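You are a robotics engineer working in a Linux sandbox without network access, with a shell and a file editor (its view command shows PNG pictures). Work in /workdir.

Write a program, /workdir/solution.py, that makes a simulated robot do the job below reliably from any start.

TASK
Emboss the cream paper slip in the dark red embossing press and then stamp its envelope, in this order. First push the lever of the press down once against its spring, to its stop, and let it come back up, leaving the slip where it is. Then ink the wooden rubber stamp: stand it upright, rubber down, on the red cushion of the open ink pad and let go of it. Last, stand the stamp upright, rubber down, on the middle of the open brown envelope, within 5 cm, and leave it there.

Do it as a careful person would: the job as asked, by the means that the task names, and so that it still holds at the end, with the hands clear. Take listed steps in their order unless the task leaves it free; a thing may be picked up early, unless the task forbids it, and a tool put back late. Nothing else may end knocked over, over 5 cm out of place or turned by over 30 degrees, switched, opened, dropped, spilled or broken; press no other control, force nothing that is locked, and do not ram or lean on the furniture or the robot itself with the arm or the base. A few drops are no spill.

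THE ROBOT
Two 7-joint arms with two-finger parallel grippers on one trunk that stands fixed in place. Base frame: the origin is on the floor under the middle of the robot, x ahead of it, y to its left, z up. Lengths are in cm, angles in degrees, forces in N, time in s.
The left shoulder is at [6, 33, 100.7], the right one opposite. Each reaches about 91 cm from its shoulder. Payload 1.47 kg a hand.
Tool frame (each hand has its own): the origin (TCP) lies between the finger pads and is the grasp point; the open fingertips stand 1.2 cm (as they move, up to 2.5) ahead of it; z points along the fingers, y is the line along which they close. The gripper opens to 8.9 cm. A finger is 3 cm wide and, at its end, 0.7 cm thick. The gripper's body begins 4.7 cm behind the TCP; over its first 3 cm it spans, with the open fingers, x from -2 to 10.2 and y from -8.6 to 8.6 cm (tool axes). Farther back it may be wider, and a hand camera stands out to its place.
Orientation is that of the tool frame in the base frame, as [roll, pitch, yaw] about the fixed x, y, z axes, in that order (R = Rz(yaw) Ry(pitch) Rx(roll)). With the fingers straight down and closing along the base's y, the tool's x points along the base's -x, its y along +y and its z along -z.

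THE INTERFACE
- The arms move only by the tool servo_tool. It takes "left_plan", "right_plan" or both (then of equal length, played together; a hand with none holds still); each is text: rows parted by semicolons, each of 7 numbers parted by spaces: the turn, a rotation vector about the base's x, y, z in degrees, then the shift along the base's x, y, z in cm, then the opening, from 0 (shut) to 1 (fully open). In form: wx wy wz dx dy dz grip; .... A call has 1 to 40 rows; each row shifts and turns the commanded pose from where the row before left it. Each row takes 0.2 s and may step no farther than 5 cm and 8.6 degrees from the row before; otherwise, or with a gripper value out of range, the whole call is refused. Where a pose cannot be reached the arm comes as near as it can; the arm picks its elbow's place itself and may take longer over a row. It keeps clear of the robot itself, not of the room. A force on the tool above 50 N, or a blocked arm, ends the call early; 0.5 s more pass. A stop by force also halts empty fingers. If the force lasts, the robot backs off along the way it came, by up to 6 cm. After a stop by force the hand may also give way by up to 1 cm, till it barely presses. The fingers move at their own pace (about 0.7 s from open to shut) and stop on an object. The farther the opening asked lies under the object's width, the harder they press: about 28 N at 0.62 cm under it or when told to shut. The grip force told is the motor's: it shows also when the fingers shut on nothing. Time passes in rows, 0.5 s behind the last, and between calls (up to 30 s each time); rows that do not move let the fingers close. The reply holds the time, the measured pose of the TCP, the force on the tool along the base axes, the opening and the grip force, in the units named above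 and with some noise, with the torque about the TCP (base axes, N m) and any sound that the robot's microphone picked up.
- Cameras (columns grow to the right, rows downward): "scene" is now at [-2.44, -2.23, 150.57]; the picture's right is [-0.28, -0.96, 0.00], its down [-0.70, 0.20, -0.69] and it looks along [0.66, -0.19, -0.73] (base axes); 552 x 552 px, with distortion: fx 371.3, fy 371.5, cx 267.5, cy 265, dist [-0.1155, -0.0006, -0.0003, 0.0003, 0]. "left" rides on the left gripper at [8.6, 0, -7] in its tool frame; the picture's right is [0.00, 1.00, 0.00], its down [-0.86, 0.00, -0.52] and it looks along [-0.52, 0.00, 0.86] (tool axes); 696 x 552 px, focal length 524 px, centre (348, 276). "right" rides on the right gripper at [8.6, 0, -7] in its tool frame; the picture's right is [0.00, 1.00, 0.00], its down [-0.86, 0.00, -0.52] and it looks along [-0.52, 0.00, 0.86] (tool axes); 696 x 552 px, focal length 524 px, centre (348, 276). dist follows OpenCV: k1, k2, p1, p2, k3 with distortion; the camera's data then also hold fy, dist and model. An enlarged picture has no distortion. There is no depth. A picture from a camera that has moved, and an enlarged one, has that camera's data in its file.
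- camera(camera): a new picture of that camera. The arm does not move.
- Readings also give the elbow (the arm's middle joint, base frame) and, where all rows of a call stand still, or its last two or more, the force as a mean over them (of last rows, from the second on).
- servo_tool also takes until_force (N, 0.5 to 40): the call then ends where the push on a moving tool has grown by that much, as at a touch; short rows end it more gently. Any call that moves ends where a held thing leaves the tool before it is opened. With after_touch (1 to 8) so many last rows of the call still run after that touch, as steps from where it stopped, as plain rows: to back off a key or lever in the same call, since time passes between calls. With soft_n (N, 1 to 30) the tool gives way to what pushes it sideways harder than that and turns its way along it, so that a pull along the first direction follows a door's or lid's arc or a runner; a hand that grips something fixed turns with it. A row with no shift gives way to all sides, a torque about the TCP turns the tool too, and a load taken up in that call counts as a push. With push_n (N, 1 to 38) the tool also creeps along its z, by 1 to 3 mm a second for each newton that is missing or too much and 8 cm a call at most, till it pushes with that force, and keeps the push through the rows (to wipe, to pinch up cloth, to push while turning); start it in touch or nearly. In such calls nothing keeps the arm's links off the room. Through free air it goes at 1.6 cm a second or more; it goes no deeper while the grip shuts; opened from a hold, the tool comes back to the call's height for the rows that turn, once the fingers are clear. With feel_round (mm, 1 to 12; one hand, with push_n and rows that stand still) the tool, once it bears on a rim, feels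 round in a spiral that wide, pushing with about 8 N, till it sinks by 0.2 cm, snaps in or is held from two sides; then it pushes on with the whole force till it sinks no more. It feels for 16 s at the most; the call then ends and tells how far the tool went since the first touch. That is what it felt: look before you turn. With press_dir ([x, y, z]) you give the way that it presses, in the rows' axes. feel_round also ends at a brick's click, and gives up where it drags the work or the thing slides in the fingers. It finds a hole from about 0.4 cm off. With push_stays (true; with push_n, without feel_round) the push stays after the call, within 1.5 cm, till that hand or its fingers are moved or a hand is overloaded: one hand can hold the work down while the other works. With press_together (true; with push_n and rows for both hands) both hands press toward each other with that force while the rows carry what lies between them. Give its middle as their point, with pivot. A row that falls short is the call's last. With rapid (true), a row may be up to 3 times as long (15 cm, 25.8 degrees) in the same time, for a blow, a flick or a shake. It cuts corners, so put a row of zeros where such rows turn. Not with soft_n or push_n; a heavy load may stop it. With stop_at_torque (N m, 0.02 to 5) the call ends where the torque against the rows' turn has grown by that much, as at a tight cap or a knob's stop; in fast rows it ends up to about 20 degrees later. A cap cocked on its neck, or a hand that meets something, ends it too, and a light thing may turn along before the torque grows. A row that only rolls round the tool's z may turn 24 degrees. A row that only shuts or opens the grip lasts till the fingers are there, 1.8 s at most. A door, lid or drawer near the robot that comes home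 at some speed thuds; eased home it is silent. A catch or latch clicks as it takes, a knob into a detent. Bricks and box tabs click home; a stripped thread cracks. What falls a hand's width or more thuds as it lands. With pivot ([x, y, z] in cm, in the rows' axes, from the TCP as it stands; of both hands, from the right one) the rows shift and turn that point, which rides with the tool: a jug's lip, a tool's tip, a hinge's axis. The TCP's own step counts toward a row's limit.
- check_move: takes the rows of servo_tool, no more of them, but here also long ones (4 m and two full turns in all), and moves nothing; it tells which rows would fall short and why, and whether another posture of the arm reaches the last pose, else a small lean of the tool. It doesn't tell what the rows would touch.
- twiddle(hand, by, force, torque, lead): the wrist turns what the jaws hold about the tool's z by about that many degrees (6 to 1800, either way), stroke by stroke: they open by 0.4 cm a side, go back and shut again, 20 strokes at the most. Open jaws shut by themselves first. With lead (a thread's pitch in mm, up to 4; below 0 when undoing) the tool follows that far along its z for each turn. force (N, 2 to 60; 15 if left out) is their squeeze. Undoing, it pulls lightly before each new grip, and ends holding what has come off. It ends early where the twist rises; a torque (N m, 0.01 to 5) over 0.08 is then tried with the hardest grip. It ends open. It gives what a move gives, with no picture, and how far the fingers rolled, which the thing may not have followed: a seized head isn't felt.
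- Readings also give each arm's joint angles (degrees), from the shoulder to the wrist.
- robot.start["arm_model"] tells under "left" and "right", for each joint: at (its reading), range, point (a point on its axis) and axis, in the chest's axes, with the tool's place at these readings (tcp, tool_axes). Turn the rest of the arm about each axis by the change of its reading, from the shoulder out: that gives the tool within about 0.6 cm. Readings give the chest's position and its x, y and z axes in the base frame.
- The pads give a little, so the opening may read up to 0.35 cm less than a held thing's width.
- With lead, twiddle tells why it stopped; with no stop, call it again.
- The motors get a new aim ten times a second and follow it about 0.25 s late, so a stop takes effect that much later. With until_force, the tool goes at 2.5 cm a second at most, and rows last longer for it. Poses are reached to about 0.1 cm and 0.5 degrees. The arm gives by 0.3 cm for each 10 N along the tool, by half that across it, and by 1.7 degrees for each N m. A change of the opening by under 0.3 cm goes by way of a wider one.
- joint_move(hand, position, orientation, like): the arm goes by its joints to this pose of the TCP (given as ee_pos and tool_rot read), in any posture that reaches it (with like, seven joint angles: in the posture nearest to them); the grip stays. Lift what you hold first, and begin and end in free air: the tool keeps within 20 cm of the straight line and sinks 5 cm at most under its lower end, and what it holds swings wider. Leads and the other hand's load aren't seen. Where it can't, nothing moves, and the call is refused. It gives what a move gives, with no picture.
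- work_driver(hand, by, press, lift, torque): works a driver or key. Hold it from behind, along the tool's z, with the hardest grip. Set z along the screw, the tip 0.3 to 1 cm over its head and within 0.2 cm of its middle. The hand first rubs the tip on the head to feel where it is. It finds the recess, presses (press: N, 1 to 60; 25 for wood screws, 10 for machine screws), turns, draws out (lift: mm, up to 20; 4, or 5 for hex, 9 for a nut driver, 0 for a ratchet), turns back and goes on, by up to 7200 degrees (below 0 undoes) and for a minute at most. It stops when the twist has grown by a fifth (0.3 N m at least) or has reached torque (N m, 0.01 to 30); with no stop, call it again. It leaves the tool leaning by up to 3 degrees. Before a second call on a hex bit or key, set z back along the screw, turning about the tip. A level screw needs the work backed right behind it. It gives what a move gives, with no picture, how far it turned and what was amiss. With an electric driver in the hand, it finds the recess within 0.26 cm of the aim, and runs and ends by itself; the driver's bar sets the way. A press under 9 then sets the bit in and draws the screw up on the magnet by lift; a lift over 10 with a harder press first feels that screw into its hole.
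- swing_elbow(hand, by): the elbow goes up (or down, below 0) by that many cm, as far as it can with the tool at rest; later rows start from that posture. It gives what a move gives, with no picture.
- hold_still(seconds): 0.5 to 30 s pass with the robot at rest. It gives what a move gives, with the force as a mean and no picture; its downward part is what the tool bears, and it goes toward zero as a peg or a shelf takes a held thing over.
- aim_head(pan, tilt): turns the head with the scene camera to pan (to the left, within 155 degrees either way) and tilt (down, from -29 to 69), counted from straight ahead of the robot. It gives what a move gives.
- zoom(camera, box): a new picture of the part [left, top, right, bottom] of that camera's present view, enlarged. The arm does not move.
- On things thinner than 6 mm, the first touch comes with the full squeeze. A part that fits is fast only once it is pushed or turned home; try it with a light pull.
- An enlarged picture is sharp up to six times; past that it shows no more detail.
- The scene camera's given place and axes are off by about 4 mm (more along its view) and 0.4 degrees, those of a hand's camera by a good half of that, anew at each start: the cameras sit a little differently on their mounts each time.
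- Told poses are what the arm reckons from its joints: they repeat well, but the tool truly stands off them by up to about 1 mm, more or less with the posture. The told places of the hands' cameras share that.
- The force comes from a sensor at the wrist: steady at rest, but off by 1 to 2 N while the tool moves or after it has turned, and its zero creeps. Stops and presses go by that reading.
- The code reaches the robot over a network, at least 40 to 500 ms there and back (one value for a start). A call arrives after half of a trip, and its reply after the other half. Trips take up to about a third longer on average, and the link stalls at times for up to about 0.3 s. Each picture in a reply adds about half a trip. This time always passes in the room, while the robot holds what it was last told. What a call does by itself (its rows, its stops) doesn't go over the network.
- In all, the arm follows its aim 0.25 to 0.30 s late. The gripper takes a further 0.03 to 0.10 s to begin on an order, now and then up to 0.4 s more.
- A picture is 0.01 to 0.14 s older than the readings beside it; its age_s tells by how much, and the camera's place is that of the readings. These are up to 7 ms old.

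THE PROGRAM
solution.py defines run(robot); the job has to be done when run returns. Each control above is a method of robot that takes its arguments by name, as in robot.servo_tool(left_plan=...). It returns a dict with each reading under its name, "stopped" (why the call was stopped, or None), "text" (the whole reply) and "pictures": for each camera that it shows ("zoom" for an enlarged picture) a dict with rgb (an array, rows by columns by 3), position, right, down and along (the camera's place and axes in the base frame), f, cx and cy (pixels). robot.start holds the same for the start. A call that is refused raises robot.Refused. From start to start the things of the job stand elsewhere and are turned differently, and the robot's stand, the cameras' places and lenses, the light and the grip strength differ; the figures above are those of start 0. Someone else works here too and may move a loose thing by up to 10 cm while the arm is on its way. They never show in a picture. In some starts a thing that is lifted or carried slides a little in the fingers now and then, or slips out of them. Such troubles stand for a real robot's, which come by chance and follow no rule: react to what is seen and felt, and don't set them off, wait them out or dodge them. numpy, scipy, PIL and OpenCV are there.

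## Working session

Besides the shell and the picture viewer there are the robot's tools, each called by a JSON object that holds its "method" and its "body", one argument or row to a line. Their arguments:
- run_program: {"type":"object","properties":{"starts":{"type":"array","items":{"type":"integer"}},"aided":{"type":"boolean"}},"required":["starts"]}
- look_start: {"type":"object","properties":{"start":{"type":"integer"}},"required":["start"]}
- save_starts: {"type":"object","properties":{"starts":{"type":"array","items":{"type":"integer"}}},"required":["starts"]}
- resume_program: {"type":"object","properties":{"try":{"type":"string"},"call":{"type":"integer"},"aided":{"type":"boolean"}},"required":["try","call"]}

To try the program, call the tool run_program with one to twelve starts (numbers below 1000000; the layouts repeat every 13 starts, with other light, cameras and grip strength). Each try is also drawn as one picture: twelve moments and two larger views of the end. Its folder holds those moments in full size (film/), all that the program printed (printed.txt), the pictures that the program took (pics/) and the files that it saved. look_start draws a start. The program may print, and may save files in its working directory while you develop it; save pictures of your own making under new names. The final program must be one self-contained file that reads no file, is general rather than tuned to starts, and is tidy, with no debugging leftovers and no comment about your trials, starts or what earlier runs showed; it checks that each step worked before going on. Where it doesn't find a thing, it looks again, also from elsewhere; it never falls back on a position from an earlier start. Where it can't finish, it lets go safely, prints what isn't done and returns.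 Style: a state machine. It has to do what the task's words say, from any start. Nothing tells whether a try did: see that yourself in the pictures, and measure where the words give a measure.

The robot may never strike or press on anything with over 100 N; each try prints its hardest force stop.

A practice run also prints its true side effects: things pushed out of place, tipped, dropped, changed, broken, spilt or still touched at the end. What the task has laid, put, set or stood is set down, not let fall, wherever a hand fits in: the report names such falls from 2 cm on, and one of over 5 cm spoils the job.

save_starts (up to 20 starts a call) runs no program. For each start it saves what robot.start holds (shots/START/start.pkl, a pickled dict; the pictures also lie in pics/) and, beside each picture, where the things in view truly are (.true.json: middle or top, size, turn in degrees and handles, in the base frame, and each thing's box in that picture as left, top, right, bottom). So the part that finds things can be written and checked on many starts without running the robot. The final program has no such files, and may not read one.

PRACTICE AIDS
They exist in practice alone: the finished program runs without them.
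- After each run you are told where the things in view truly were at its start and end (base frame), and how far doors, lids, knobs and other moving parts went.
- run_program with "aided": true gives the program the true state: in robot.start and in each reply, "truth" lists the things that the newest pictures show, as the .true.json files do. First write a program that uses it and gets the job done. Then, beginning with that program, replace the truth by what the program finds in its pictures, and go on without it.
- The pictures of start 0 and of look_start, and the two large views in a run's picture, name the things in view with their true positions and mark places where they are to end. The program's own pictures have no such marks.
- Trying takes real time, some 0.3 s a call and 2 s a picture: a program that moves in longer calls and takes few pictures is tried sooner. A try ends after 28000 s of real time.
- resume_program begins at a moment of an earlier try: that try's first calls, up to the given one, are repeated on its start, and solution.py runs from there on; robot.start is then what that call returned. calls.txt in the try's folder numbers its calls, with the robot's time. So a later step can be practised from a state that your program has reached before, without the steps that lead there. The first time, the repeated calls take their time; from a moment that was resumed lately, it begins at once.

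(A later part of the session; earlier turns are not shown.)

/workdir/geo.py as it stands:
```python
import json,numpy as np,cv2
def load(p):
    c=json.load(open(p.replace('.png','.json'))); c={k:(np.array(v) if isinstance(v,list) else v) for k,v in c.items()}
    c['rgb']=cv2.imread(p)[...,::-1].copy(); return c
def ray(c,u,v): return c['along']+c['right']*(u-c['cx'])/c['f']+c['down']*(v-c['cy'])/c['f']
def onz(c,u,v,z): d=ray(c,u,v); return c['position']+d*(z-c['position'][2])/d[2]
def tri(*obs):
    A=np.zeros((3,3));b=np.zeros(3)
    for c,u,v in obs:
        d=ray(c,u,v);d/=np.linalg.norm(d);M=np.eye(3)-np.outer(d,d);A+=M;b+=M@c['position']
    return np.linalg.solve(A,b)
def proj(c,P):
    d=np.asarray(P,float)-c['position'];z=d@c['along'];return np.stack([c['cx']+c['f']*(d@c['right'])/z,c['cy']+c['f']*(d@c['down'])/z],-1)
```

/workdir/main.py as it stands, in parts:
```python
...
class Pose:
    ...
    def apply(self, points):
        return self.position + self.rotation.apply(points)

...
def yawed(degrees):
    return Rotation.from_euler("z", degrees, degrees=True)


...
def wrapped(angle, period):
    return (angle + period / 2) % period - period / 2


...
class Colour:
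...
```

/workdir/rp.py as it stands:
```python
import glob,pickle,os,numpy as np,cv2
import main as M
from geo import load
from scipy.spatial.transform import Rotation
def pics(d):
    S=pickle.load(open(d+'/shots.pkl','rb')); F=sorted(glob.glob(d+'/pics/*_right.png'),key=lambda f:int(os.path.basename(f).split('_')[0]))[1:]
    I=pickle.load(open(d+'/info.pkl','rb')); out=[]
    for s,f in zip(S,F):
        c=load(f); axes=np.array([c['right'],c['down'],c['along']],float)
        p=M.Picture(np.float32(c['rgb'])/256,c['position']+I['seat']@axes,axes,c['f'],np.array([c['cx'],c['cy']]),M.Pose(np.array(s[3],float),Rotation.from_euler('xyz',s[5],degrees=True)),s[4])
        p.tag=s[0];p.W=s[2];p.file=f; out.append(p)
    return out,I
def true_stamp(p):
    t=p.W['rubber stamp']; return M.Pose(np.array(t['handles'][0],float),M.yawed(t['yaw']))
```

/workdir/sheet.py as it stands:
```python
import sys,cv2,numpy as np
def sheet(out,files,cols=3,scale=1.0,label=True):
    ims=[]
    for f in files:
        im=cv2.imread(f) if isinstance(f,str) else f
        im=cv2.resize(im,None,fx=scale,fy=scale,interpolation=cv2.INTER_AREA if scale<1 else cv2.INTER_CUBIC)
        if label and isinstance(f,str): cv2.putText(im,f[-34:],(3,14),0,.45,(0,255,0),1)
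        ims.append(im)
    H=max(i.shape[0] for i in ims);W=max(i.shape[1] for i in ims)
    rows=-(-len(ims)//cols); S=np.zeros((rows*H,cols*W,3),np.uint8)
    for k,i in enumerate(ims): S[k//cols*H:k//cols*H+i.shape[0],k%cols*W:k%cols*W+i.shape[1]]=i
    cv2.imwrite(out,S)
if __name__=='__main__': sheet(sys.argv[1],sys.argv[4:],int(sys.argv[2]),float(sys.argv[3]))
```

```bash
cd /workdir && cat > t8.py <<'EOF'
from rp import *
from main import *
from sheet import sheet
import sys,time
ims=[]
for d in sorted(glob.glob(sys.argv[1])):
    P,I=pics(d)
    for a,p in zip(P,P[1:]):
        if p.tag!='carry': continue
        t=p.W['rubber stamp']; s0=a.tool.rotation.inv().apply(true_stamp(a).position-a.tool.position); s1=p.tool.rotation.inv().apply(true_stamp(p).position-p.tool.position)
        sl=yawed(-p.tool.yaw).apply(p.tool.rotation.apply(s1-s0))
        print(p.file[-30:],sl.round(1),t['tilt'],round(wrapped(t['yaw']-p.tool.yaw-a.W['rubber stamp']['yaw']+a.tool.yaw,180)))
        if t['tilt']>2 or np.linalg.norm(sl)>.5: ims+=[a.file,p.file]
sheet('v/a.png',ims[:16],4,.6)
EOF
python3 t8.py 'runs/00[89]_*'
```

```text
008_start21/pics/055_right.png [-0.   0.2 -0.1] 1 0
008_start21/pics/087_right.png [ 0.1 -0.1  0. ] 0 0
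008_start22/pics/079_right.png [-0.  -0.1 -0.1] 0 0
008_start22/pics/112_right.png [0. 0. 0.] 0 0
008_start22/pics/143_right.png [ 0.1 -0.   0.1] 0 0
008_start25/pics/055_right.png [-0.1 -0.1  0. ] 1 0
008_start25/pics/088_right.png [-0.2 -0.1  0.1] 0 0
009_start26/pics/058_right.png [ 0. -0. -0.] 0 0
009_start26/pics/093_right.png [0.1 0.  0.1] 0 0
009_start27/pics/058_right.png [-0.1 -0.  -0. ] 1 0
009_start27/pics/093_right.png [0.  0.1 0.1] 1 0
009_start28/pics/058_right.png [-0.2 -0.1  0.1] 2 1
009_start28/pics/093_right.png [-0.2 -0.1 -0.8] 5 -4
009_start29/pics/058_right.png [ 0.1  0.1 -0. ] 0 0
009_start29/pics/094_right.png [-0.1  0.1  0.2] 2 0
009_start30/pics/058_right.png [ 0.  -0.1 -0. ] 0 1
009_start30/pics/093_right.png [-0.  -0.1  0.1] 0 0
009_start31/pics/058_right.png [-0.1 -0.1 -0.1] 0 0
009_start31/pics/094_right.png [-0.   0.   0.1] 0 0
009_start32/pics/058_right.png [-0.   0.1  0. ] 0 0
009_start32/pics/093_right.png [ 0. -0.  0.] 0 0
009_start33/pics/058_right.png [-0.   0.  -1.2] 1 1
009_start33/pics/093_right.png [0.1 0.  0. ] 0 0
009_start33/pics/127_right.png [-0.2 -0.1  0.1] 3 -1
009_start34/pics/059_right.png [-0.  -0.1  0.1] 0 0
009_start34/pics/095_right.png [-0. -0.  0.] 0 -1
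009_start35/pics/058_right.png [-0.2 -0.1 -0. ] 5 0
009_start35/pics/094_right.png [-0. -0.  0.] 0 0
009_start36/pics/058_right.png [-0.2 -0.   0. ] 2 2
009_start36/pics/093_right.png [ 0.  -0.1  0.1] 0 0
009_start37/pics/058_right.png [ 0.   0.  -0.1] 0 -1
009_start37/pics/094_right.png [ 0.3 -0.1  0.1] 0 1
```

View /workdir/v/a.png

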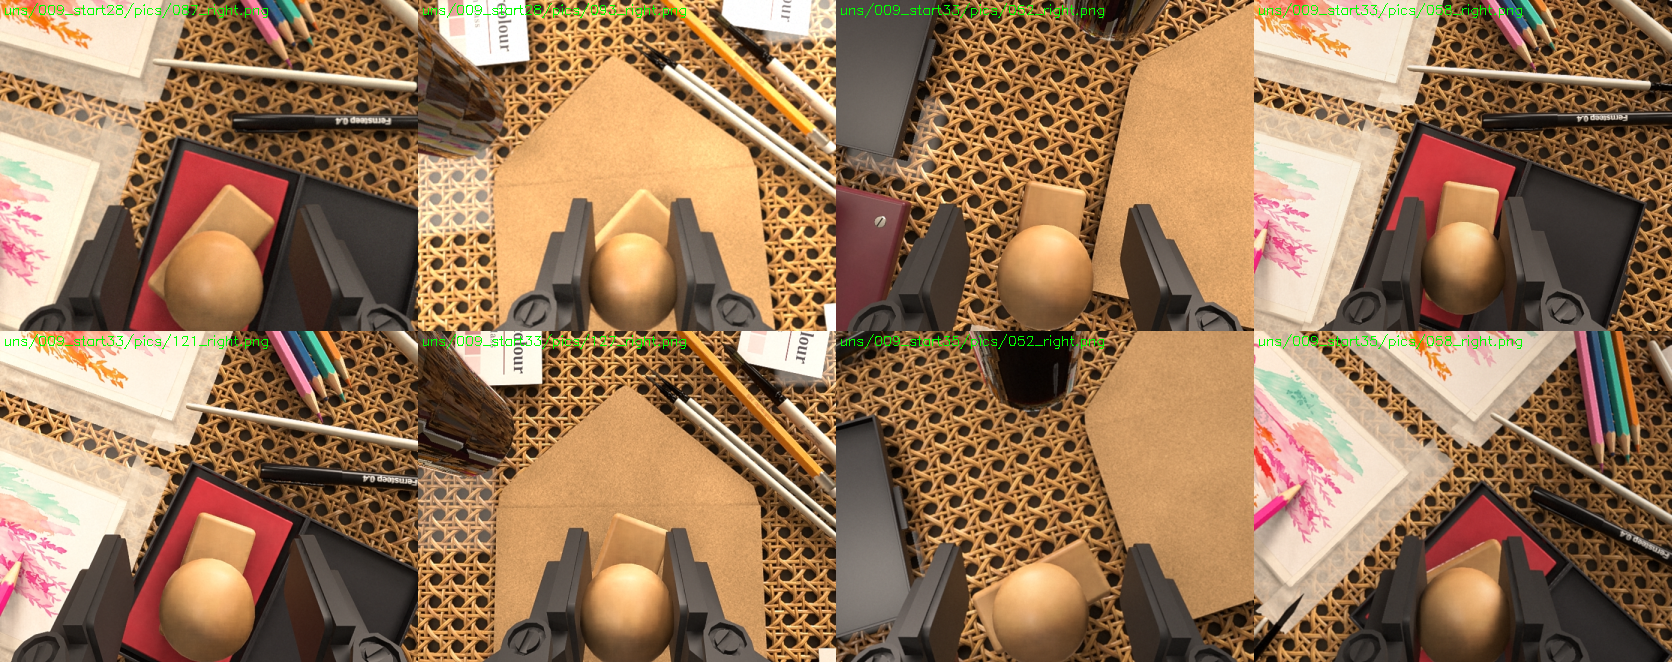

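```bash
cd /workdir && cat > ed.py <<'EOF'
class Ed:
    def __init__(s,f='main.py'): s.f=f; s.s=open(f).read()
    def rep(s,a,b,n=1):
        assert s.s.count(a)==n,(s.s.count(a),a)
        s.s=s.s.replace(a,b)
    def span(s,a,b,new):
        i=s.s.index(a); j=s.s.index(b,i); s.s=s.s[:i]+new+s.s[j:]
    def save(s): open(s.f,'w').write(s.s)
EOF
python3 - <<'EOF'
from ed import Ed
e=Ed()
e.rep('''TAN = Colour(31''','''TABLE_PANE = 0.3
TAN = Colour(31''')
e.rep('''    """The height of the plane on which pictures from different places agree, or None."""''','''    """The top of the pane over the patterned plane on which pictures from different places agree, or None."""''')
e.rep("return z if score > 0.3 else None","return z + TABLE_PANE if score > 0.3 else None")
e.rep("GRIP_BELOW_KNOB = 0.3","GRIP_BELOW_KNOB = 0.4")
e.rep("CARRY_GAP = 1.8","CARRY_GAP = 2.4")
e.save()
EOF
cp main.py solution.py
```

```text
(no output)
```

{"method": "run_program", "body": {
  "starts": [1001,2003,3005,4007,5009,6011,7013,8015,9017,10019,11021,12024]
}}

```text
start 1001: the program ran to its end; ended at 149 s after 92 calls; force stops 0; side effects: none; picture: runs/010_start1001/film.png
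truly, at the start (base frame, cm): embosser lever middle [64.9, -10.0, 84.6], turned to -24.0 degrees (shut -24.0, open 1.0); rubber stamp middle [70.8, -34.0, 78.9], turned 14.0 degrees; ink pad middle [84.0, -4.0, 75.6], turned 180.0 degrees; open kraft envelope middle [83.8, -34.0, 75.0], turned 180.0 degrees; right tape on the garden painting middle [55.2, -29.6, 75.0], turned -91.0 degrees; garden painting middle [60.7, -29.7, 75.0], turned 180.0 degrees; top tape on the garden painting middle [59.0, -37.8, 75.1], turned 179.0 degrees; right tape on the yellow painting middle [55.4, -44.6, 75.0], turned -90.0 degrees; bottom tape on the garden painting middle [61.7, -21.5, 75.1], turned 178.0 degrees
truly, at the end (base frame, cm): embosser lever middle [64.9, -10.0, 84.6], turned to -24.0 degrees (shut -24.0, open 1.0); rubber stamp middle [81.7, -33.9, 79.0], turned -15.0 degrees; ink pad middle [84.0, -4.0, 75.6], turned 180.0 degrees; open kraft envelope middle [83.9, -34.0, 75.0], turned 180.0 degrees; cream paper scrap middle [64.2, -10.0, 76.2], turned 180.0 degrees; card embosser middle [65.0, -10.0, 77.5], turned -90.0 degrees; magenta pencil middle [74.0, 6.7, 78.0], turned 7.0 degrees; size seven round brush middle [68.3, 1.3, 75.3], turned 8.0 degrees; striped paper straw middle [90.5, -25.5, 85.2], turned -180.0 degrees; size double zero fine brush middle [66.8, 2.0, 75.2], turned -173.0 degrees; lentil doughnut middle [69.1, 6.6, 76.6]; lentil doughnut middle [64.0, 6.4, 76.7]; bottom tape on the garden painting middle [61.7, -21.5, 75.1], turned 178.0 degrees; ink pad lid middle [84.0, -11.2, 75.3], turned to 180.0 degrees (shut 0.0, open 180.0); flared glass middle [90.3, -24.1, 82.4], turned 180.0 degrees; steel bowl middle [66.5, 8.3, 76.6],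 turned 180.0 degrees
truly, parts that move: embosser lever turns from -24 (shut) to 1 (open) degrees: -24 at the start, -24 to -0.2 on the way, -24 at the end; ink pad lid turns from 0 (shut) to 180 (open) degrees: 180 at the start, 180 to 180 on the way, 180 at the end
The slip is embossed and the lever is back up.
The stamp stands on the ink cushion.
The stamp stands on the envelope.

start 2003: the program ran to its end; ended at 121 s after 92 calls; force stops 0; side effects: none; picture: runs/010_start2003/film.png
truly, at the start (base frame, cm): embosser lever middle [64.9, -10.0, 84.6], turned to -24.0 degrees (shut -24.0, open 1.0); rubber stamp middle [77.0, -21.1, 78.9], turned -157.0 degrees; ink pad middle [84.0, -4.0, 75.6], turned 180.0 degrees; open kraft envelope middle [83.8, -34.0, 75.0], turned 180.0 degrees; lentil doughnut middle [64.0, 6.4, 76.7]; chutney cup middle [66.9, 11.3, 77.1], turned 180.0 degrees; steel bowl middle [66.5, 8.3, 76.6], turned 180.0 degrees; size double zero fine brush middle [66.8, 2.0, 75.2], turned -173.0 degrees; lentil doughnut middle [69.1, 6.6, 76.6]; right tape on the garden painting middle [55.2, -29.6, 75.0], turned -91.0 degrees; cream paper scrap middle [64.2, -10.0, 76.2], turned 180.0 degrees; size seven round brush middle [68.3, 1.3, 75.3], turned 8.0 degrees
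truly, at the end (base frame, cm): embosser lever middle [64.9, -10.0, 84.6], turned to -24.0 degrees (shut -24.0, open 1.0); rubber stamp middle [81.6, -33.3, 79.0], turned 165.0 degrees; ink pad middle [84.0, -4.0, 75.6], turned 180.0 degrees; open kraft envelope middle [83.9, -34.0, 75.0], turned 180.0 degrees; cream paper scrap middle [64.2, -10.0, 76.2], turned 180.0 degrees; card embosser middle [65.0, -10.0, 77.5], turned -90.0 degrees; magenta pencil middle [74.0, 6.7, 78.0], turned 7.0 degrees; size seven round brush middle [68.3, 1.3, 75.3], turned 8.0 degrees; striped paper straw middle [90.5, -25.5, 85.2], turned -180.0 degrees; size double zero fine brush middle [66.8, 2.0, 75.2], turned -173.0 degrees; lentil doughnut middle [69.1, 6.6, 76.6]; lentil doughnut middle [64.0, 6.4, 76.7]; bottom tape on the garden painting middle [61.7, -21.5, 75.1], turned 178.0 degrees; ink pad lid middle [84.0, -11.3, 75.3], turned to 180.0 degrees (shut 0.0, open 180.0); flared glass middle [90.3, -24.1, 82.4], turned 180.0 degrees; steel bowl middle [66.5, 8.3, 76.6], turned 180.0 degrees
truly, parts that move: embosser lever turns from -24 (shut) to 1 (open) degrees: -24 at the start, -24 to -0.2 on the way, -24 at the end; ink pad lid turns from 0 (shut) to 180 (open) degrees: 180 at the start, 180 to 180 on the way, 180 at the end
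The slip is embossed and the lever is back up.
The stamp stands on the ink cushion.
The stamp stands on the envelope.

start 3005: the program ran to its end; ended at 133 s after 92 calls; force stops 0; side effects: none; picture: runs/010_start3005/film.png
truly, at the start (base frame, cm): embosser lever middle [64.9, -15.0, 84.6], turned to -24.0 degrees (shut -24.0, open 1.0); rubber stamp middle [70.3, -40.2, 78.9], turned -101.0 degrees; ink pad middle [84.0, -9.0, 75.6], turned 180.0 degrees; open kraft envelope middle [83.8, -39.0, 75.0], turned 180.0 degrees; right tape on the garden painting middle [55.2, -34.6, 75.0], turned -91.0 degrees; garden painting middle [60.7, -34.7, 75.0], turned 180.0 degrees; bottom tape on the garden painting middle [61.7, -26.5, 75.1], turned 178.0 degrees; top tape on the garden painting middle [59.0, -42.8, 75.1], turned 179.0 degrees; right tape on the yellow painting middle [55.4, -49.6, 75.0], turned -90.0 degrees
truly, at the end (base frame, cm): embosser lever middle [64.9, -15.0, 84.6], turned to -24.0 degrees (shut -24.0, open 1.0); rubber stamp middle [81.6, -39.0, 79.0], turned -45.0 degrees; ink pad middle [84.0, -9.1, 75.6], turned 180.0 degrees; open kraft envelope middle [83.9, -39.0, 75.0], turned 180.0 degrees; magenta pencil middle [74.0, 1.7, 78.0], turned 7.0 degrees; cream paper scrap middle [64.2, -15.0, 76.2], turned 180.0 degrees; card embosser middle [65.0, -15.0, 77.5], turned -90.0 degrees; size seven round brush middle [68.3, -3.7, 75.3], turned 8.0 degrees; lentil doughnut middle [69.1, 1.6, 76.6]; lentil doughnut middle [64.0, 1.4, 76.7]; size double zero fine brush middle [66.7, -3.0, 75.2], turned -173.0 degrees; steel bowl middle [66.5, 3.3, 76.6], turned 180.0 degrees; chutney cup middle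 [66.9, 6.3, 77.1], turned 180.0 degrees; top tape on the unfinished painting middle [82.1, -2.3, 75.1], turned 180.0 degrees; ink pad lid middle [84.0, -16.4, 75.3], turned to 180.0 degrees (shut 0.0, open 180.0); striped paper straw middle [90.5, -30.5, 85.2], turned -180.0 degrees
truly, parts that move: embosser lever turns from -24 (shut) to 1 (open) degrees: -24 at the start, -24 to -0.2 on the way, -24 at the end; ink pad lid turns from 0 (shut) to 180 (open) degrees: 180 at the start, 180 to 180 on the way, 180 at the end
The slip is embossed and the lever is back up.
The stamp stands on the ink cushion.
The stamp stands on the envelope.

start 4007: the program ran to its end; ended at 134 s after 92 calls; force stops 0; side effects: none; picture: runs/010_start4007/film.png
truly, at the start (base frame, cm): embosser lever middle [64.9, -10.0, 84.6], turned to -24.0 degrees (shut -24.0, open 1.0); rubber stamp middle [72.0, -27.1, 78.9], turned 85.0 degrees; ink pad middle [84.0, -4.0, 75.6], turned 180.0 degrees; open kraft envelope middle [83.8, -34.0, 75.0], turned 180.0 degrees; right tape on the garden painting middle [55.2, -29.6, 75.0], turned -91.0 degrees; garden painting middle [60.7, -29.7, 75.0], turned 180.0 degrees; bottom tape on the garden painting middle [61.7, -21.5, 75.1], turned 178.0 degrees; top tape on the garden painting middle [59.0, -37.8, 75.1], turned 179.0 degrees; right tape on the yellow painting middle [55.4, -44.6, 75.0], turned -90.0 degrees; left tape on the garden painting middle [66.2, -30.3, 75.0], turned -90.0 degrees; cream paper scrap middle [64.2, -10.0, 76.2], turned 180.0 degrees; yellow painting middle [60.8, -44.2, 75.0], turned 180.0 degrees; lentil doughnut middle [64.0, 6.4, 76.7]; card embosser middle [65.0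, -10.0, 77.5], turned -90.0 degrees
truly, at the end (base frame, cm): embosser lever middle [64.9, -10.0, 84.6], turned to -24.0 degrees (shut -24.0, open 1.0); rubber stamp middle [81.9, -33.7, 79.0], turned 134.0 degrees; ink pad middle [83.9, -4.0, 75.6], turned -180.0 degrees; open kraft envelope middle [83.9, -34.0, 75.0], turned 180.0 degrees; cream paper scrap middle [64.2, -10.0, 76.2], turned 180.0 degrees; card embosser middle [65.0, -10.0, 77.5], turned -90.0 degrees; magenta pencil middle [74.0, 6.7, 78.0], turned 7.0 degrees; size seven round brush middle [68.3, 1.3, 75.3], turned 8.0 degrees; striped paper straw middle [90.5, -25.5, 85.2], turned -180.0 degrees; size double zero fine brush middle [66.8, 2.0, 75.2], turned -173.0 degrees; lentil doughnut middle [69.1, 6.6, 76.6]; lentil doughnut middle [64.0, 6.4, 76.7]; bottom tape on the garden painting middle [61.7, -21.5, 75.1], turned 178.0 degrees; ink pad lid middle [83.9, -11.2, 75.3], turned to 180.0 degrees (shut 0.0, open 180.0); flared glass middle [90.3, -24.1, 82.4], turned 180.0 degrees; steel bowl middle [66.5, 8.3, 76.6], turned 180.0 degrees
truly, parts that move: embosser lever turns from -24 (shut) to 1 (open) degrees: -24 at the start, -24 to -0.2 on the way, -24 at the end; ink pad lid turns from 0 (shut) to 180 (open) degrees: 180 at the start, 180 to 180 on the way, 180 at the end
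The slip is embossed and the lever is back up.
The stamp stands on the ink cushion.
The stamp stands on the envelope.

start 5009: the program ran to its end; ended at 172 s after 93 calls; force stops 0; side effects: none; picture: runs/010_start5009/film.png
truly, at the start (base frame, cm): embosser lever middle [64.9, -10.0, 84.6], turned to -24.0 degrees (shut -24.0, open 1.0); rubber stamp middle [70.6, -30.8, 78.9], turned 52.0 degrees; ink pad middle [84.0, -4.0, 75.6], turned 180.0 degrees; open kraft envelope middle [83.8, -34.0, 75.0], turned 180.0 degrees; right tape on the garden painting middle [55.2, -29.6, 75.0], turned -91.0 degrees; garden painting middle [60.7, -29.7, 75.0], turned 180.0 degrees; right tape on the yellow painting middle [55.4, -44.6, 75.0], turned -90.0 degrees; top tape on the garden painting middle [59.0, -37.8, 75.1], turned 179.0 degrees; bottom tape on the garden painting middle [61.7, -21.5, 75.1], turned 178.0 degrees
truly, at the end (base frame, cm): embosser lever middle [64.9, -10.0, 84.6], turned to -24.0 degrees (shut -24.0, open 1.0); rubber stamp middle [81.2, -34.4, 79.0], turned -10.0 degrees; ink pad middle [84.0, -4.0, 75.6], turned 180.0 degrees; open kraft envelope middle [83.7, -34.0, 75.0], turned 180.0 degrees; cream paper scrap middle [64.2, -10.0, 76.2], turned 180.0 degrees; card embosser middle [65.0, -10.0, 77.5], turned -90.0 degrees; magenta pencil middle [74.0, 6.7, 78.0], turned 7.0 degrees; size seven round brush middle [68.3, 1.3, 75.3], turned 8.0 degrees; striped paper straw middle [90.5, -25.5, 85.2], turned -180.0 degrees; size double zero fine brush middle [66.8, 2.0, 75.2], turned -173.0 degrees; lentil doughnut middle [69.1, 6.6, 76.6]; lentil doughnut middle [64.0, 6.4, 76.7]; bottom tape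 on the garden painting middle [61.7, -21.5, 75.1], turned 178.0 degrees; ink pad lid middle [84.0, -11.2, 75.3], turned to 180.0 degrees (shut 0.0, open 180.0); flared glass middle [90.3, -24.1, 82.4], turned 180.0 degrees; steel bowl middle [66.5, 8.3, 76.6], turned 180.0 degrees
truly, parts that move: embosser lever turns from -24 (shut) to 1 (open) degrees: -24 at the start, -24 to -0.2 on the way, -24 at the end; ink pad lid turns from 0 (shut) to 180 (open) degrees: 180 at the start, 180 to 180 on the way, 180 at the end
The slip is embossed and the lever is back up.
The stamp stands on the ink cushion.
The stamp stands on the envelope.

start 6011: the program ran to its end; ended at 128 s after 92 calls; force stops 0; side effects: none; picture: runs/010_start6011/film.png
truly, at the start (base frame, cm): embosser lever middle [64.9, -15.0, 84.6], turned to -24.0 degrees (shut -24.0, open 1.0); rubber stamp middle [71.8, -39.1, 78.9], turned 78.0 degrees; ink pad middle [84.0, -9.0, 75.6], turned -180.0 degrees; open kraft envelope middle [83.9, -39.0, 75.0], turned 180.0 degrees; right tape on the garden painting middle [55.3, -34.6, 75.0], turned -90.0 degrees; right tape on the yellow painting middle [55.4, -49.5, 75.0], turned -90.0 degrees; top tape on the garden painting middle [59.1, -42.8, 75.1], turned 179.0 degrees; garden painting middle [60.7, -34.7, 75.0], turned 180.0 degrees; yellow painting middle [60.8, -49.2, 75.0], turned 180.0 degrees; bottom tape on the garden painting middle [61.7, -26.5, 75.1], turned 178.0 degrees; top tape on the yellow painting middle [60.7, -53.9, 75.1], turned -179.0 degrees; left tape on the garden painting middle [66.2, -35.3, 75.0], turned -90.0 degrees; size six round brush middle [62.3, -54.5, 75.4], turned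 -177.0 degrees; lentil doughnut middle [64.0, 1.4, 76.7]
truly, at the end (base frame, cm): embosser lever middle [64.9, -15.0, 84.6], turned to -24.0 degrees (shut -24.0, open 1.0); rubber stamp middle [81.8, -39.0, 79.0], turned 134.0 degrees; ink pad middle [84.1, -9.0, 75.6], turned 180.0 degrees; open kraft envelope middle [83.9, -39.0, 75.0], turned 180.0 degrees; magenta pencil middle [74.0, 1.7, 78.0], turned 7.0 degrees; cream paper scrap middle [64.2, -15.0, 76.2], turned -180.0 degrees; card embosser middle [65.0, -15.0, 77.5], turned -90.0 degrees; size seven round brush middle [68.3, -3.7, 75.3], turned 8.0 degrees; lentil doughnut middle [69.1, 1.6, 76.6]; lentil doughnut middle [64.0, 1.4, 76.7]; size double zero fine brush middle [66.8, -3.0, 75.2], turned -173.0 degrees; steel bowl middle [66.5, 3.3, 76.6], turned 180.0 degrees; chutney cup middle [66.9, 6.4, 77.1], turned 180.0 degrees; top tape on the unfinished painting middle [82.1, -2.3, 75.1], turned 180.0 degrees; ink pad lid middle [84.1, -16.3, 75.3], turned to 180.0 degrees (shut 0.0, open 180.0); striped paper straw middle [90.5, -30.5, 85.2], turned -180.0 degrees
truly, parts that move: embosser lever turns from -24 (shut) to 1 (open) degrees: -24 at the start, -24 to -0.2 on the way, -24 at the end; ink pad lid turns from 0 (shut) to 180 (open) degrees: 180 at the start, 180 to 180 on the way, 180 at the end
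The slip is embossed and the lever is back up.
The stamp stands on the ink cushion.
The stamp stands on the envelope.

start 7013: the program ran to its end; ended at 132 s after 92 calls; force stops 0; side effects: none; picture: runs/010_start7013/film.png
truly, at the start (base frame, cm): embosser lever middle [64.9, -10.0, 84.6], turned to -24.0 degrees (shut -24.0, open 1.0); rubber stamp middle [81.2, -18.6, 78.9], turned -100.0 degrees; ink pad middle [84.0, -4.0, 75.6], turned 180.0 degrees; open kraft envelope middle [83.8, -34.0, 75.0], turned 180.0 degrees; lentil doughnut middle [64.0, 6.4, 76.7]; chutney cup middle [66.9, 11.3, 77.1], turned 180.0 degrees; steel bowl middle [66.5, 8.3, 76.6], turned 180.0 degrees; lentil doughnut middle [69.1, 6.6, 76.6]; size double zero fine brush middle [66.8, 2.0, 75.2], turned -173.0 degrees; magenta pencil middle [74.0, 6.7, 78.0], turned 7.0 degrees; size seven round brush middle [68.3, 1.3, 75.3], turned 8.0 degrees; right tape on the garden painting middle [55.2, -29.6, 75.0], turned -91.0 degrees; cream paper scrap middle [64.2, -10.0, 76.2], turned 180.0 degrees; card embosser middle [65.0, -10.0, 77.5], turned -90.0 degrees; garden painting middle [60.7, -29.7, 75.0], turned 180.0 degrees; bottom tape on the garden painting middle [61.7, -21.5, 75.1], turned 178.0 degrees
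truly, at the end (base frame, cm): embosser lever middle [64.9, -10.0, 84.6], turned to -24.0 degrees (shut -24.0, open 1.0); rubber stamp middle [81.5, -33.6, 79.0], turned -159.0 degrees; ink pad middle [84.0, -4.1, 75.6], turned -180.0 degrees; open kraft envelope middle [83.8, -34.0, 75.0], turned -180.0 degrees; cream paper scrap middle [64.2, -10.0, 76.2], turned 180.0 degrees; card embosser middle [65.0, -10.0, 77.5], turned -90.0 degrees; magenta pencil middle [74.0, 6.7, 78.0], turned 7.0 degrees; size seven round brush middle [68.3, 1.3, 75.3], turned 8.0 degrees; striped paper straw middle [90.5, -25.5, 85.2], turned -180.0 degrees; size double zero fine brush middle [66.8, 2.0, 75.2], turned -173.0 degrees; lentil doughnut middle [69.1, 6.6, 76.6]; lentil doughnut middle [64.0, 6.4, 76.7]; bottom tape on the garden painting middle [61.7, -21.5, 75.1], turned 178.0 degrees; ink pad lid middle [84.0, -11.3, 75.3], turned to 180.0 degrees (shut 0.0, open 180.0); flared glass middle [90.3, -24.1, 82.4], turned 180.0 degrees; steel bowl middle [66.5, 8.3, 76.6], turned 180.0 degrees
truly, parts that move: embosser lever turns from -24 (shut) to 1 (open) degrees: -24 at the start, -24 to -0.2 on the way, -24 at the end; ink pad lid turns from 0 (shut) to 180 (open) degrees: 180 at the start, 180 to 180 on the way, 180 at the end
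The slip is embossed and the lever is back up.
The stamp stands on the ink cushion.
The stamp stands on the envelope.

start 8015: the program ran to its end; ended at 122 s after 92 calls; force stops 0; side effects: none; picture: runs/010_start8015/film.png
truly, at the start (base frame, cm): embosser lever middle [64.9, -10.0, 84.6], turned to -24.0 degrees (shut -24.0, open 1.0); rubber stamp middle [75.9, -23.4, 78.9], turned -178.0 degrees; ink pad middle [84.0, -4.0, 75.6], turned 180.0 degrees; open kraft envelope middle [83.8, -34.0, 75.0], turned 180.0 degrees; lentil doughnut middle [64.0, 6.4, 76.7]; steel bowl middle [66.5, 8.3, 76.6], turned 180.0 degrees; chutney cup middle [66.9, 11.3, 77.1], turned 180.0 degrees; cream paper scrap middle [64.2, -10.0, 76.2], turned 180.0 degrees; size double zero fine brush middle [66.8, 2.0, 75.2], turned -173.0 degrees; size seven round brush middle [68.3, 1.3, 75.3], turned 8.0 degrees; lentil doughnut middle [69.1, 6.6, 76.6]; card embosser middle [65.0, -10.0, 77.5], turned -90.0 degrees
truly, at the end (base frame, cm): embosser lever middle [64.9, -10.0, 84.6], turned to -24.0 degrees (shut -24.0, open 1.0); rubber stamp middle [81.8, -33.9, 79.0], turned 164.0 degrees; ink pad middle [84.1, -4.0, 75.6], turned 180.0 degrees; open kraft envelope middle [83.9, -34.0, 75.0], turned 180.0 degrees; cream paper scrap middle [64.2, -10.0, 76.2], turned 180.0 degrees; card embosser middle [65.0, -10.0, 77.5], turned -90.0 degrees; magenta pencil middle [74.0, 6.7, 78.0], turned 7.0 degrees; size seven round brush middle [68.3, 1.3, 75.3], turned 8.0 degrees; striped paper straw middle [90.5, -25.5, 85.2], turned -180.0 degrees; size double zero fine brush middle [66.8, 2.0, 75.2], turned -173.0 degrees; lentil doughnut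 middle [69.1, 6.6, 76.6]; lentil doughnut middle [64.0, 6.4, 76.7]; bottom tape on the garden painting middle [61.7, -21.5, 75.1], turned 178.0 degrees; ink pad lid middle [84.1, -11.3, 75.3], turned to 180.0 degrees (shut 0.0, open 180.0); flared glass middle [90.3, -24.1, 82.4], turned 180.0 degrees; steel bowl middle [66.5, 8.3, 76.6], turned 180.0 degrees
truly, parts that move: embosser lever turns from -24 (shut) to 1 (open) degrees: -24 at the start, -24 to -0.2 on the way, -24 at the end; ink pad lid turns from 0 (shut) to 180 (open) degrees: 180 at the start, 180 to 180 on the way, 180 at the end
The slip is embossed and the lever is back up.
The stamp stands on the ink cushion.
The stamp stands on the envelope.

start 9017: the program ran to its end; ended at 122 s after 92 calls; force stops 0; side effects: none; picture: runs/010_start9017/film.png
truly, at the start (base frame, cm): embosser lever middle [64.9, -15.0, 84.6], turned to -24.0 degrees (shut -24.0, open 1.0); rubber stamp middle [81.0, -24.9, 78.9], turned 103.0 degrees; ink pad middle [84.0, -9.0, 75.6], turned 180.0 degrees; open kraft envelope middle [83.8, -39.0, 75.0], turned 180.0 degrees; right tape on the garden painting middle [55.2, -34.6, 75.0], turned -91.0 degrees; lentil doughnut middle [64.0, 1.4, 76.7]
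truly, at the end (base frame, cm): embosser lever middle [64.9, -15.0, 84.6], turned to -24.0 degrees (shut -24.0, open 1.0); rubber stamp middle [81.8, -38.9, 79.0], turned 147.0 degrees; ink pad middle [84.0, -9.1, 75.6], turned 180.0 degrees; open kraft envelope middle [83.9, -39.0, 75.0], turned 180.0 degrees; magenta pencil middle [74.0, 1.7, 78.0], turned 7.0 degrees; cream paper scrap middle [64.2, -15.0, 76.2], turned 180.0 degrees; card embosser middle [65.0, -15.0, 77.5], turned -90.0 degrees; size seven round brush middle [68.3, -3.7, 75.3], turned 8.0 degrees; lentil doughnut middle [69.1, 1.6, 76.6]; lentil doughnut middle [64.0, 1.4, 76.7]; size double zero fine brush middle [66.7, -3.0, 75.2], turned -173.0 degrees; steel bowl middle [66.5, 3.3, 76.6], turned 180.0 degrees; chutney cup middle [66.9, 6.3, 77.1], turned 180.0 degrees; top tape on the unfinished painting middle [82.1, -2.3, 75.1], turned 180.0 degrees; ink pad lid middle [84.0, -16.3, 75.3], turned to 180.0 degrees (shut 0.0, open 180.0); striped paper straw middle [90.5, -30.5, 85.2], turned -180.0 degrees
truly, parts that move: embosser lever turns from -24 (shut) to 1 (open) degrees: -24 at the start, -24 to -0.2 on the way, -24 at the end; ink pad lid turns from 0 (shut) to 180 (open) degrees: 180 at the start, 180 to 180 on the way, 180 at the end
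The slip is embossed and the lever is back up.
The stamp stands on the ink cushion.
The stamp stands on the envelope.

start 10019: the program ran to its end; ended at 146 s after 94 calls; force stops 0; side effects: none; picture: runs/010_start10019/film.png
truly, at the start (base frame, cm): embosser lever middle [64.9, -5.0, 84.6], turned to -24.0 degrees (shut -24.0, open 1.0); rubber stamp middle [77.7, -16.0, 78.9], turned 101.0 degrees; ink pad middle [84.0, 1.0, 75.6], turned 180.0 degrees; open kraft envelope middle [83.8, -29.0, 75.0], turned 180.0 degrees; right tape on the garden painting middle [55.2, -24.6, 75.0], turned -91.0 degrees
truly, at the end (base frame, cm): embosser lever middle [64.9, -5.0, 84.6], turned to -24.0 degrees (shut -24.0, open 1.0); rubber stamp middle [81.9, -28.9, 79.0], turned 136.0 degrees; ink pad middle [84.1, 0.9, 75.6], turned 180.0 degrees; open kraft envelope middle [83.9, -29.0, 75.0], turned 180.0 degrees; cream paper scrap middle [64.2, -5.0, 76.2], turned 180.0 degrees; card embosser middle [65.0, -5.0, 77.5], turned -90.0 degrees; striped paper straw middle [90.5, -20.5, 85.2], turned -180.0 degrees; bottom tape on the garden painting middle [61.7, -16.5, 75.1], turned 178.0 degrees; flared glass middle [90.3, -19.1, 82.4], turned 180.0 degrees; size seven round brush middle [68.3, 6.3, 75.3], turned 8.0 degrees; ink pad lid middle [84.1, -6.4, 75.3], turned to 180.0 degrees (shut 0.0, open 180.0); left tape on the garden painting middle [66.2, -25.3, 75.0], turned -90.0 degrees; magenta pencil middle [74.0, 11.7, 78.0], turned 7.0 degrees; size double zero fine brush middle [66.8, 7.0, 75.2], turned -173.0 degrees; garden painting middle [60.7, -24.7, 75.0], turned 180.0 degrees; lentil doughnut middle [69.1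, 11.6, 76.6]
truly, parts that move: embosser lever turns from -24 (shut) to 1 (open) degrees: -24 at the start, -24 to -0.2 on the way, -24 at the end; ink pad lid turns from 0 (shut) to 180 (open) degrees: 180 at the start, 180 to 180 on the way, 180 at the end
The slip is embossed and the lever is back up.
The stamp stands on the ink cushion.
The stamp stands on the envelope.

start 11021: the program ran to its end; ended at 149 s after 93 calls; force stops 0; side effects: none; picture: runs/010_start11021/film.png
truly, at the start (base frame, cm): embosser lever middle [64.9, -10.0, 84.6], turned to -24.0 degrees (shut -24.0, open 1.0); rubber stamp middle [79.2, -21.5, 78.9], turned 116.0 degrees; ink pad middle [84.0, -4.0, 75.6], turned 180.0 degrees; open kraft envelope middle [83.8, -34.0, 75.0], turned 180.0 degrees; right tape on the garden painting middle [55.2, -29.6, 75.0], turned -91.0 degrees; bottom tape on the garden painting middle [61.7, -21.5, 75.1], turned 178.0 degrees; garden painting middle [60.7, -29.7, 75.0], turned 180.0 degrees; top tape on the garden painting middle [59.0, -37.8, 75.1], turned 179.0 degrees; right tape on the yellow painting middle [55.4, -44.6, 75.0], turned -90.0 degrees; cream paper scrap middle [64.2, -10.0, 76.2], turned 180.0 degrees; left tape on the garden painting middle [66.2, -30.3, 75.0], turned -90.0 degrees; card embosser middle [65.0, -10.0, 77.5], turned -90.0 degrees; yellow painting middle [60.8, -44.2, 75.0], turned 180.0 degrees
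truly, at the end (base frame, cm): embosser lever middle [64.9, -10.0, 84.6], turned to -24.0 degrees (shut -24.0, open 1.0); rubber stamp middle [81.6, -34.1, 79.0], turned 148.0 degrees; ink pad middle [84.0, -4.0, 75.6], turned 180.0 degrees; open kraft envelope middle [83.9, -34.0, 75.0], turned 180.0 degrees; cream paper scrap middle [64.2, -10.0, 76.2], turned 180.0 degrees; card embosser middle [65.0, -10.0, 77.5], turned -90.0 degrees; magenta pencil middle [74.0, 6.7, 78.0], turned 7.0 degrees; size seven round brush middle [68.3, 1.3, 75.3], turned 8.0 degrees; striped paper straw middle [90.5, -25.5, 85.2], turned -180.0 degrees; size double zero fine brush middle [66.8, 2.0, 75.2], turned -173.0 degrees; lentil doughnut middle [69.1, 6.6, 76.6]; lentil doughnut middle [64.0, 6.4, 76.7]; bottom tape on the garden painting middle [61.7, -21.5, 75.1], turned 178.0 degrees; ink pad lid middle [84.0, -11.3, 75.3], turned to 180.0 degrees (shut 0.0, open 180.0); flared glass middle [90.3, -24.1, 82.4], turned 180.0 degrees; steel bowl middle [66.5, 8.3, 76.6], turned 180.0 degrees
truly, parts that move: embosser lever turns from -24 (shut) to 1 (open) degrees: -24 at the start, -24 to -0.2 on the way, -24 at the end; ink pad lid turns from 0 (shut) to 180 (open) degrees: 180 at the start, 180 to 180 on the way, 180 at the end
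The slip is embossed and the lever is back up.
The stamp stands on the ink cushion.
The stamp stands on the envelope.

start 12024: the program ran to its end; ended at 124 s after 93 calls; force stops 0; side effects: none; picture: runs/010_start12024/film.png
truly, at the start (base frame, cm): embosser lever middle [64.9, -10.0, 84.6], turned to -24.0 degrees (shut -24.0, open 1.0); rubber stamp middle [81.4, -20.6, 78.9], turned 67.0 degrees; ink pad middle [84.0, -4.0, 75.6], turned 180.0 degrees; open kraft envelope middle [83.8, -34.0, 75.0], turned 180.0 degrees; right tape on the garden painting middle [55.2, -29.6, 75.0], turned -91.0 degrees; garden painting middle [60.7, -29.7, 75.0], turned 180.0 degrees; lentil doughnut middle [64.0, 6.4, 76.7]; top tape on the garden painting middle [59.0, -37.8, 75.1], turned 179.0 degrees; bottom tape on the garden painting middle [61.7, -21.5, 75.1], turned 178.0 degrees; right tape on the yellow painting middle [55.4, -44.6, 75.0], turned -90.0 degrees; chutney cup middle [66.9, 11.3, 77.1], turned 180.0 degrees
truly, at the end (base frame, cm): embosser lever middle [64.9, -10.0, 84.6], turned to -24.0 degrees (shut -24.0, open 1.0); rubber stamp middle [81.5, -33.8, 79.0], turned 3.0 degrees; ink pad middle [84.0, -4.0, 75.6], turned -180.0 degrees; open kraft envelope middle [83.9, -34.0, 75.0], turned -180.0 degrees; cream paper scrap middle [64.2, -10.0, 76.2], turned 180.0 degrees; card embosser middle [65.0, -10.0, 77.5], turned -90.0 degrees; magenta pencil middle [74.0, 6.7, 78.0], turned 7.0 degrees; size seven round brush middle [68.3, 1.3, 75.3], turned 8.0 degrees; striped paper straw middle [90.5, -25.5, 85.2], turned -180.0 degrees; size double zero fine brush middle [66.8, 2.0, 75.2], turned -173.0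 degrees; lentil doughnut middle [69.1, 6.6, 76.6]; lentil doughnut middle [64.0, 6.4, 76.7]; bottom tape on the garden painting middle [61.7, -21.5, 75.1], turned 178.0 degrees; ink pad lid middle [84.0, -11.3, 75.3], turned to 180.0 degrees (shut 0.0, open 180.0); flared glass middle [90.3, -24.1, 82.4], turned 180.0 degrees; steel bowl middle [66.5, 8.3, 76.6], turned 180.0 degrees
truly, parts that move: embosser lever turns from -24 (shut) to 1 (open) degrees: -24 at the start, -24 to -0.2 on the way, -24 at the end; ink pad lid turns from 0 (shut) to 180 (open) degrees: 180 at the start, 180 to 180 on the way, 180 at the end
The slip is embossed and the lever is back up.
The stamp stands on the ink cushion.
The stamp stands on the envelope.
```

```bash
cd /workdir && cat > proof.py <<'EOF'
"""crops of the survey pictures taken after the last two releases"""
import sys,glob,os,re,cv2,numpy as np
from geo import load,proj
from sheet import sheet
A=[];B=[]
for d in sorted(glob.glob(sys.argv[1]),key=lambda d:int(d.split('start')[-1])):
    n=int(d.split('start')[-1]); dy={2:-5,5:-5,8:-5,9:5}.get(n%13,0)
    F=sorted(glob.glob(d+'/pics/*_right.png'),key=lambda f:int(os.path.basename(f).split('_')[0]))
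    def crop(fs,P,h):
        cs=[load(f) for f in fs]; c=min(cs,key=lambda c:abs(abs(c['position'][1]-P[1])-11)); u,v=np.int32(proj(c,P))
        im=cv2.copyMakeBorder(c['rgb'][...,::-1].copy(),h,h,h,h,cv2.BORDER_CONSTANT)[v:v+2*h,u:u+2*h]
        im=cv2.resize(im,(220,220),interpolation=cv2.INTER_CUBIC); cv2.putText(im,str(n),(3,14),0,.5,(0,255,0),2); return im
    A.append(crop(F[-10:-7],(84,-4+dy,78),90)); B.append(crop(F[-3:],(83,-34+dy,76),125))
sheet('v/a.png',A+B,6,1)
EOF
python3 proof.py 'runs/010_*'; head -c 1500 runs/010_start1001/calls.txt
```

```text
1 1.7 s servo_tool
2 2.8 s servo_tool
3 6.7 s joint_move
4 7.7 s servo_tool
5 8.8 s servo_tool
6 9.2 s camera
7 11.0 s servo_tool
8 12.1 s servo_tool
9 12.5 s camera
10 14.3 s servo_tool
11 15.4 s servo_tool
12 15.7 s camera
13 20.2 s servo_tool
14 21.3 s servo_tool
15 21.6 s camera
16 24.6 s servo_tool
17 30.2 s servo_tool
18 31.8 s servo_tool
19 36.9 s servo_tool
20 38.2 s servo_tool
21 40.2 s servo_tool
22 41.3 s servo_tool
23 41.8 s camera
24 44.0 s servo_tool
25 45.4 s joint_move
26 46.6 s servo_tool
27 47.6 s servo_tool
28 47.9 s camera
29 50.5 s servo_tool
30 52.4 s servo_tool
31 52.8 s camera
32 54.8 s servo_tool
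33 55.8 s servo_tool
34 56.1 s camera
35 62.8 s servo_tool
36 63.8 s servo_tool
37 64.1 s camera
38 66.1 s servo_tool
39 67.2 s servo_tool
40 67.6 s camera
41 70.9 s servo_tool
42 71.9 s servo_tool
43 72.4 s camera
44 74.2 s servo_tool
45 75.8 s servo_tool
46 79.9 s servo_tool
47 80.9 s servo_tool
48 81.3 s camera
49 84.8 s servo_tool
50 86.2 s servo_tool
51 87.9 s servo_tool
52 89.7 s servo_tool
53 91.4 s servo_tool
54 93.4 s joint_move
55 94.4 s servo_tool
56 95.5 s servo_tool
57 95.8 s camera
58 97.7 s servo_tool
59 98.7 s servo_tool
60 99.0 s camera
61 100.8 s servo_tool
62 101.9 s servo_tool
63 102.3 s camera
64 109.1 s servo_tool
65 110.2 s servo_tool
66 110.5 s camera
67 112.3 s servo_tool
68 113.4 s servo_tool
69 113.7 s camera
70 117.2 s servo_tool
71 118.2 s servo_tool
72 118.5 s camera
73 120.3 s servo_tool
74 121.5 s servo_tool
75 125.3 s servo_to
```

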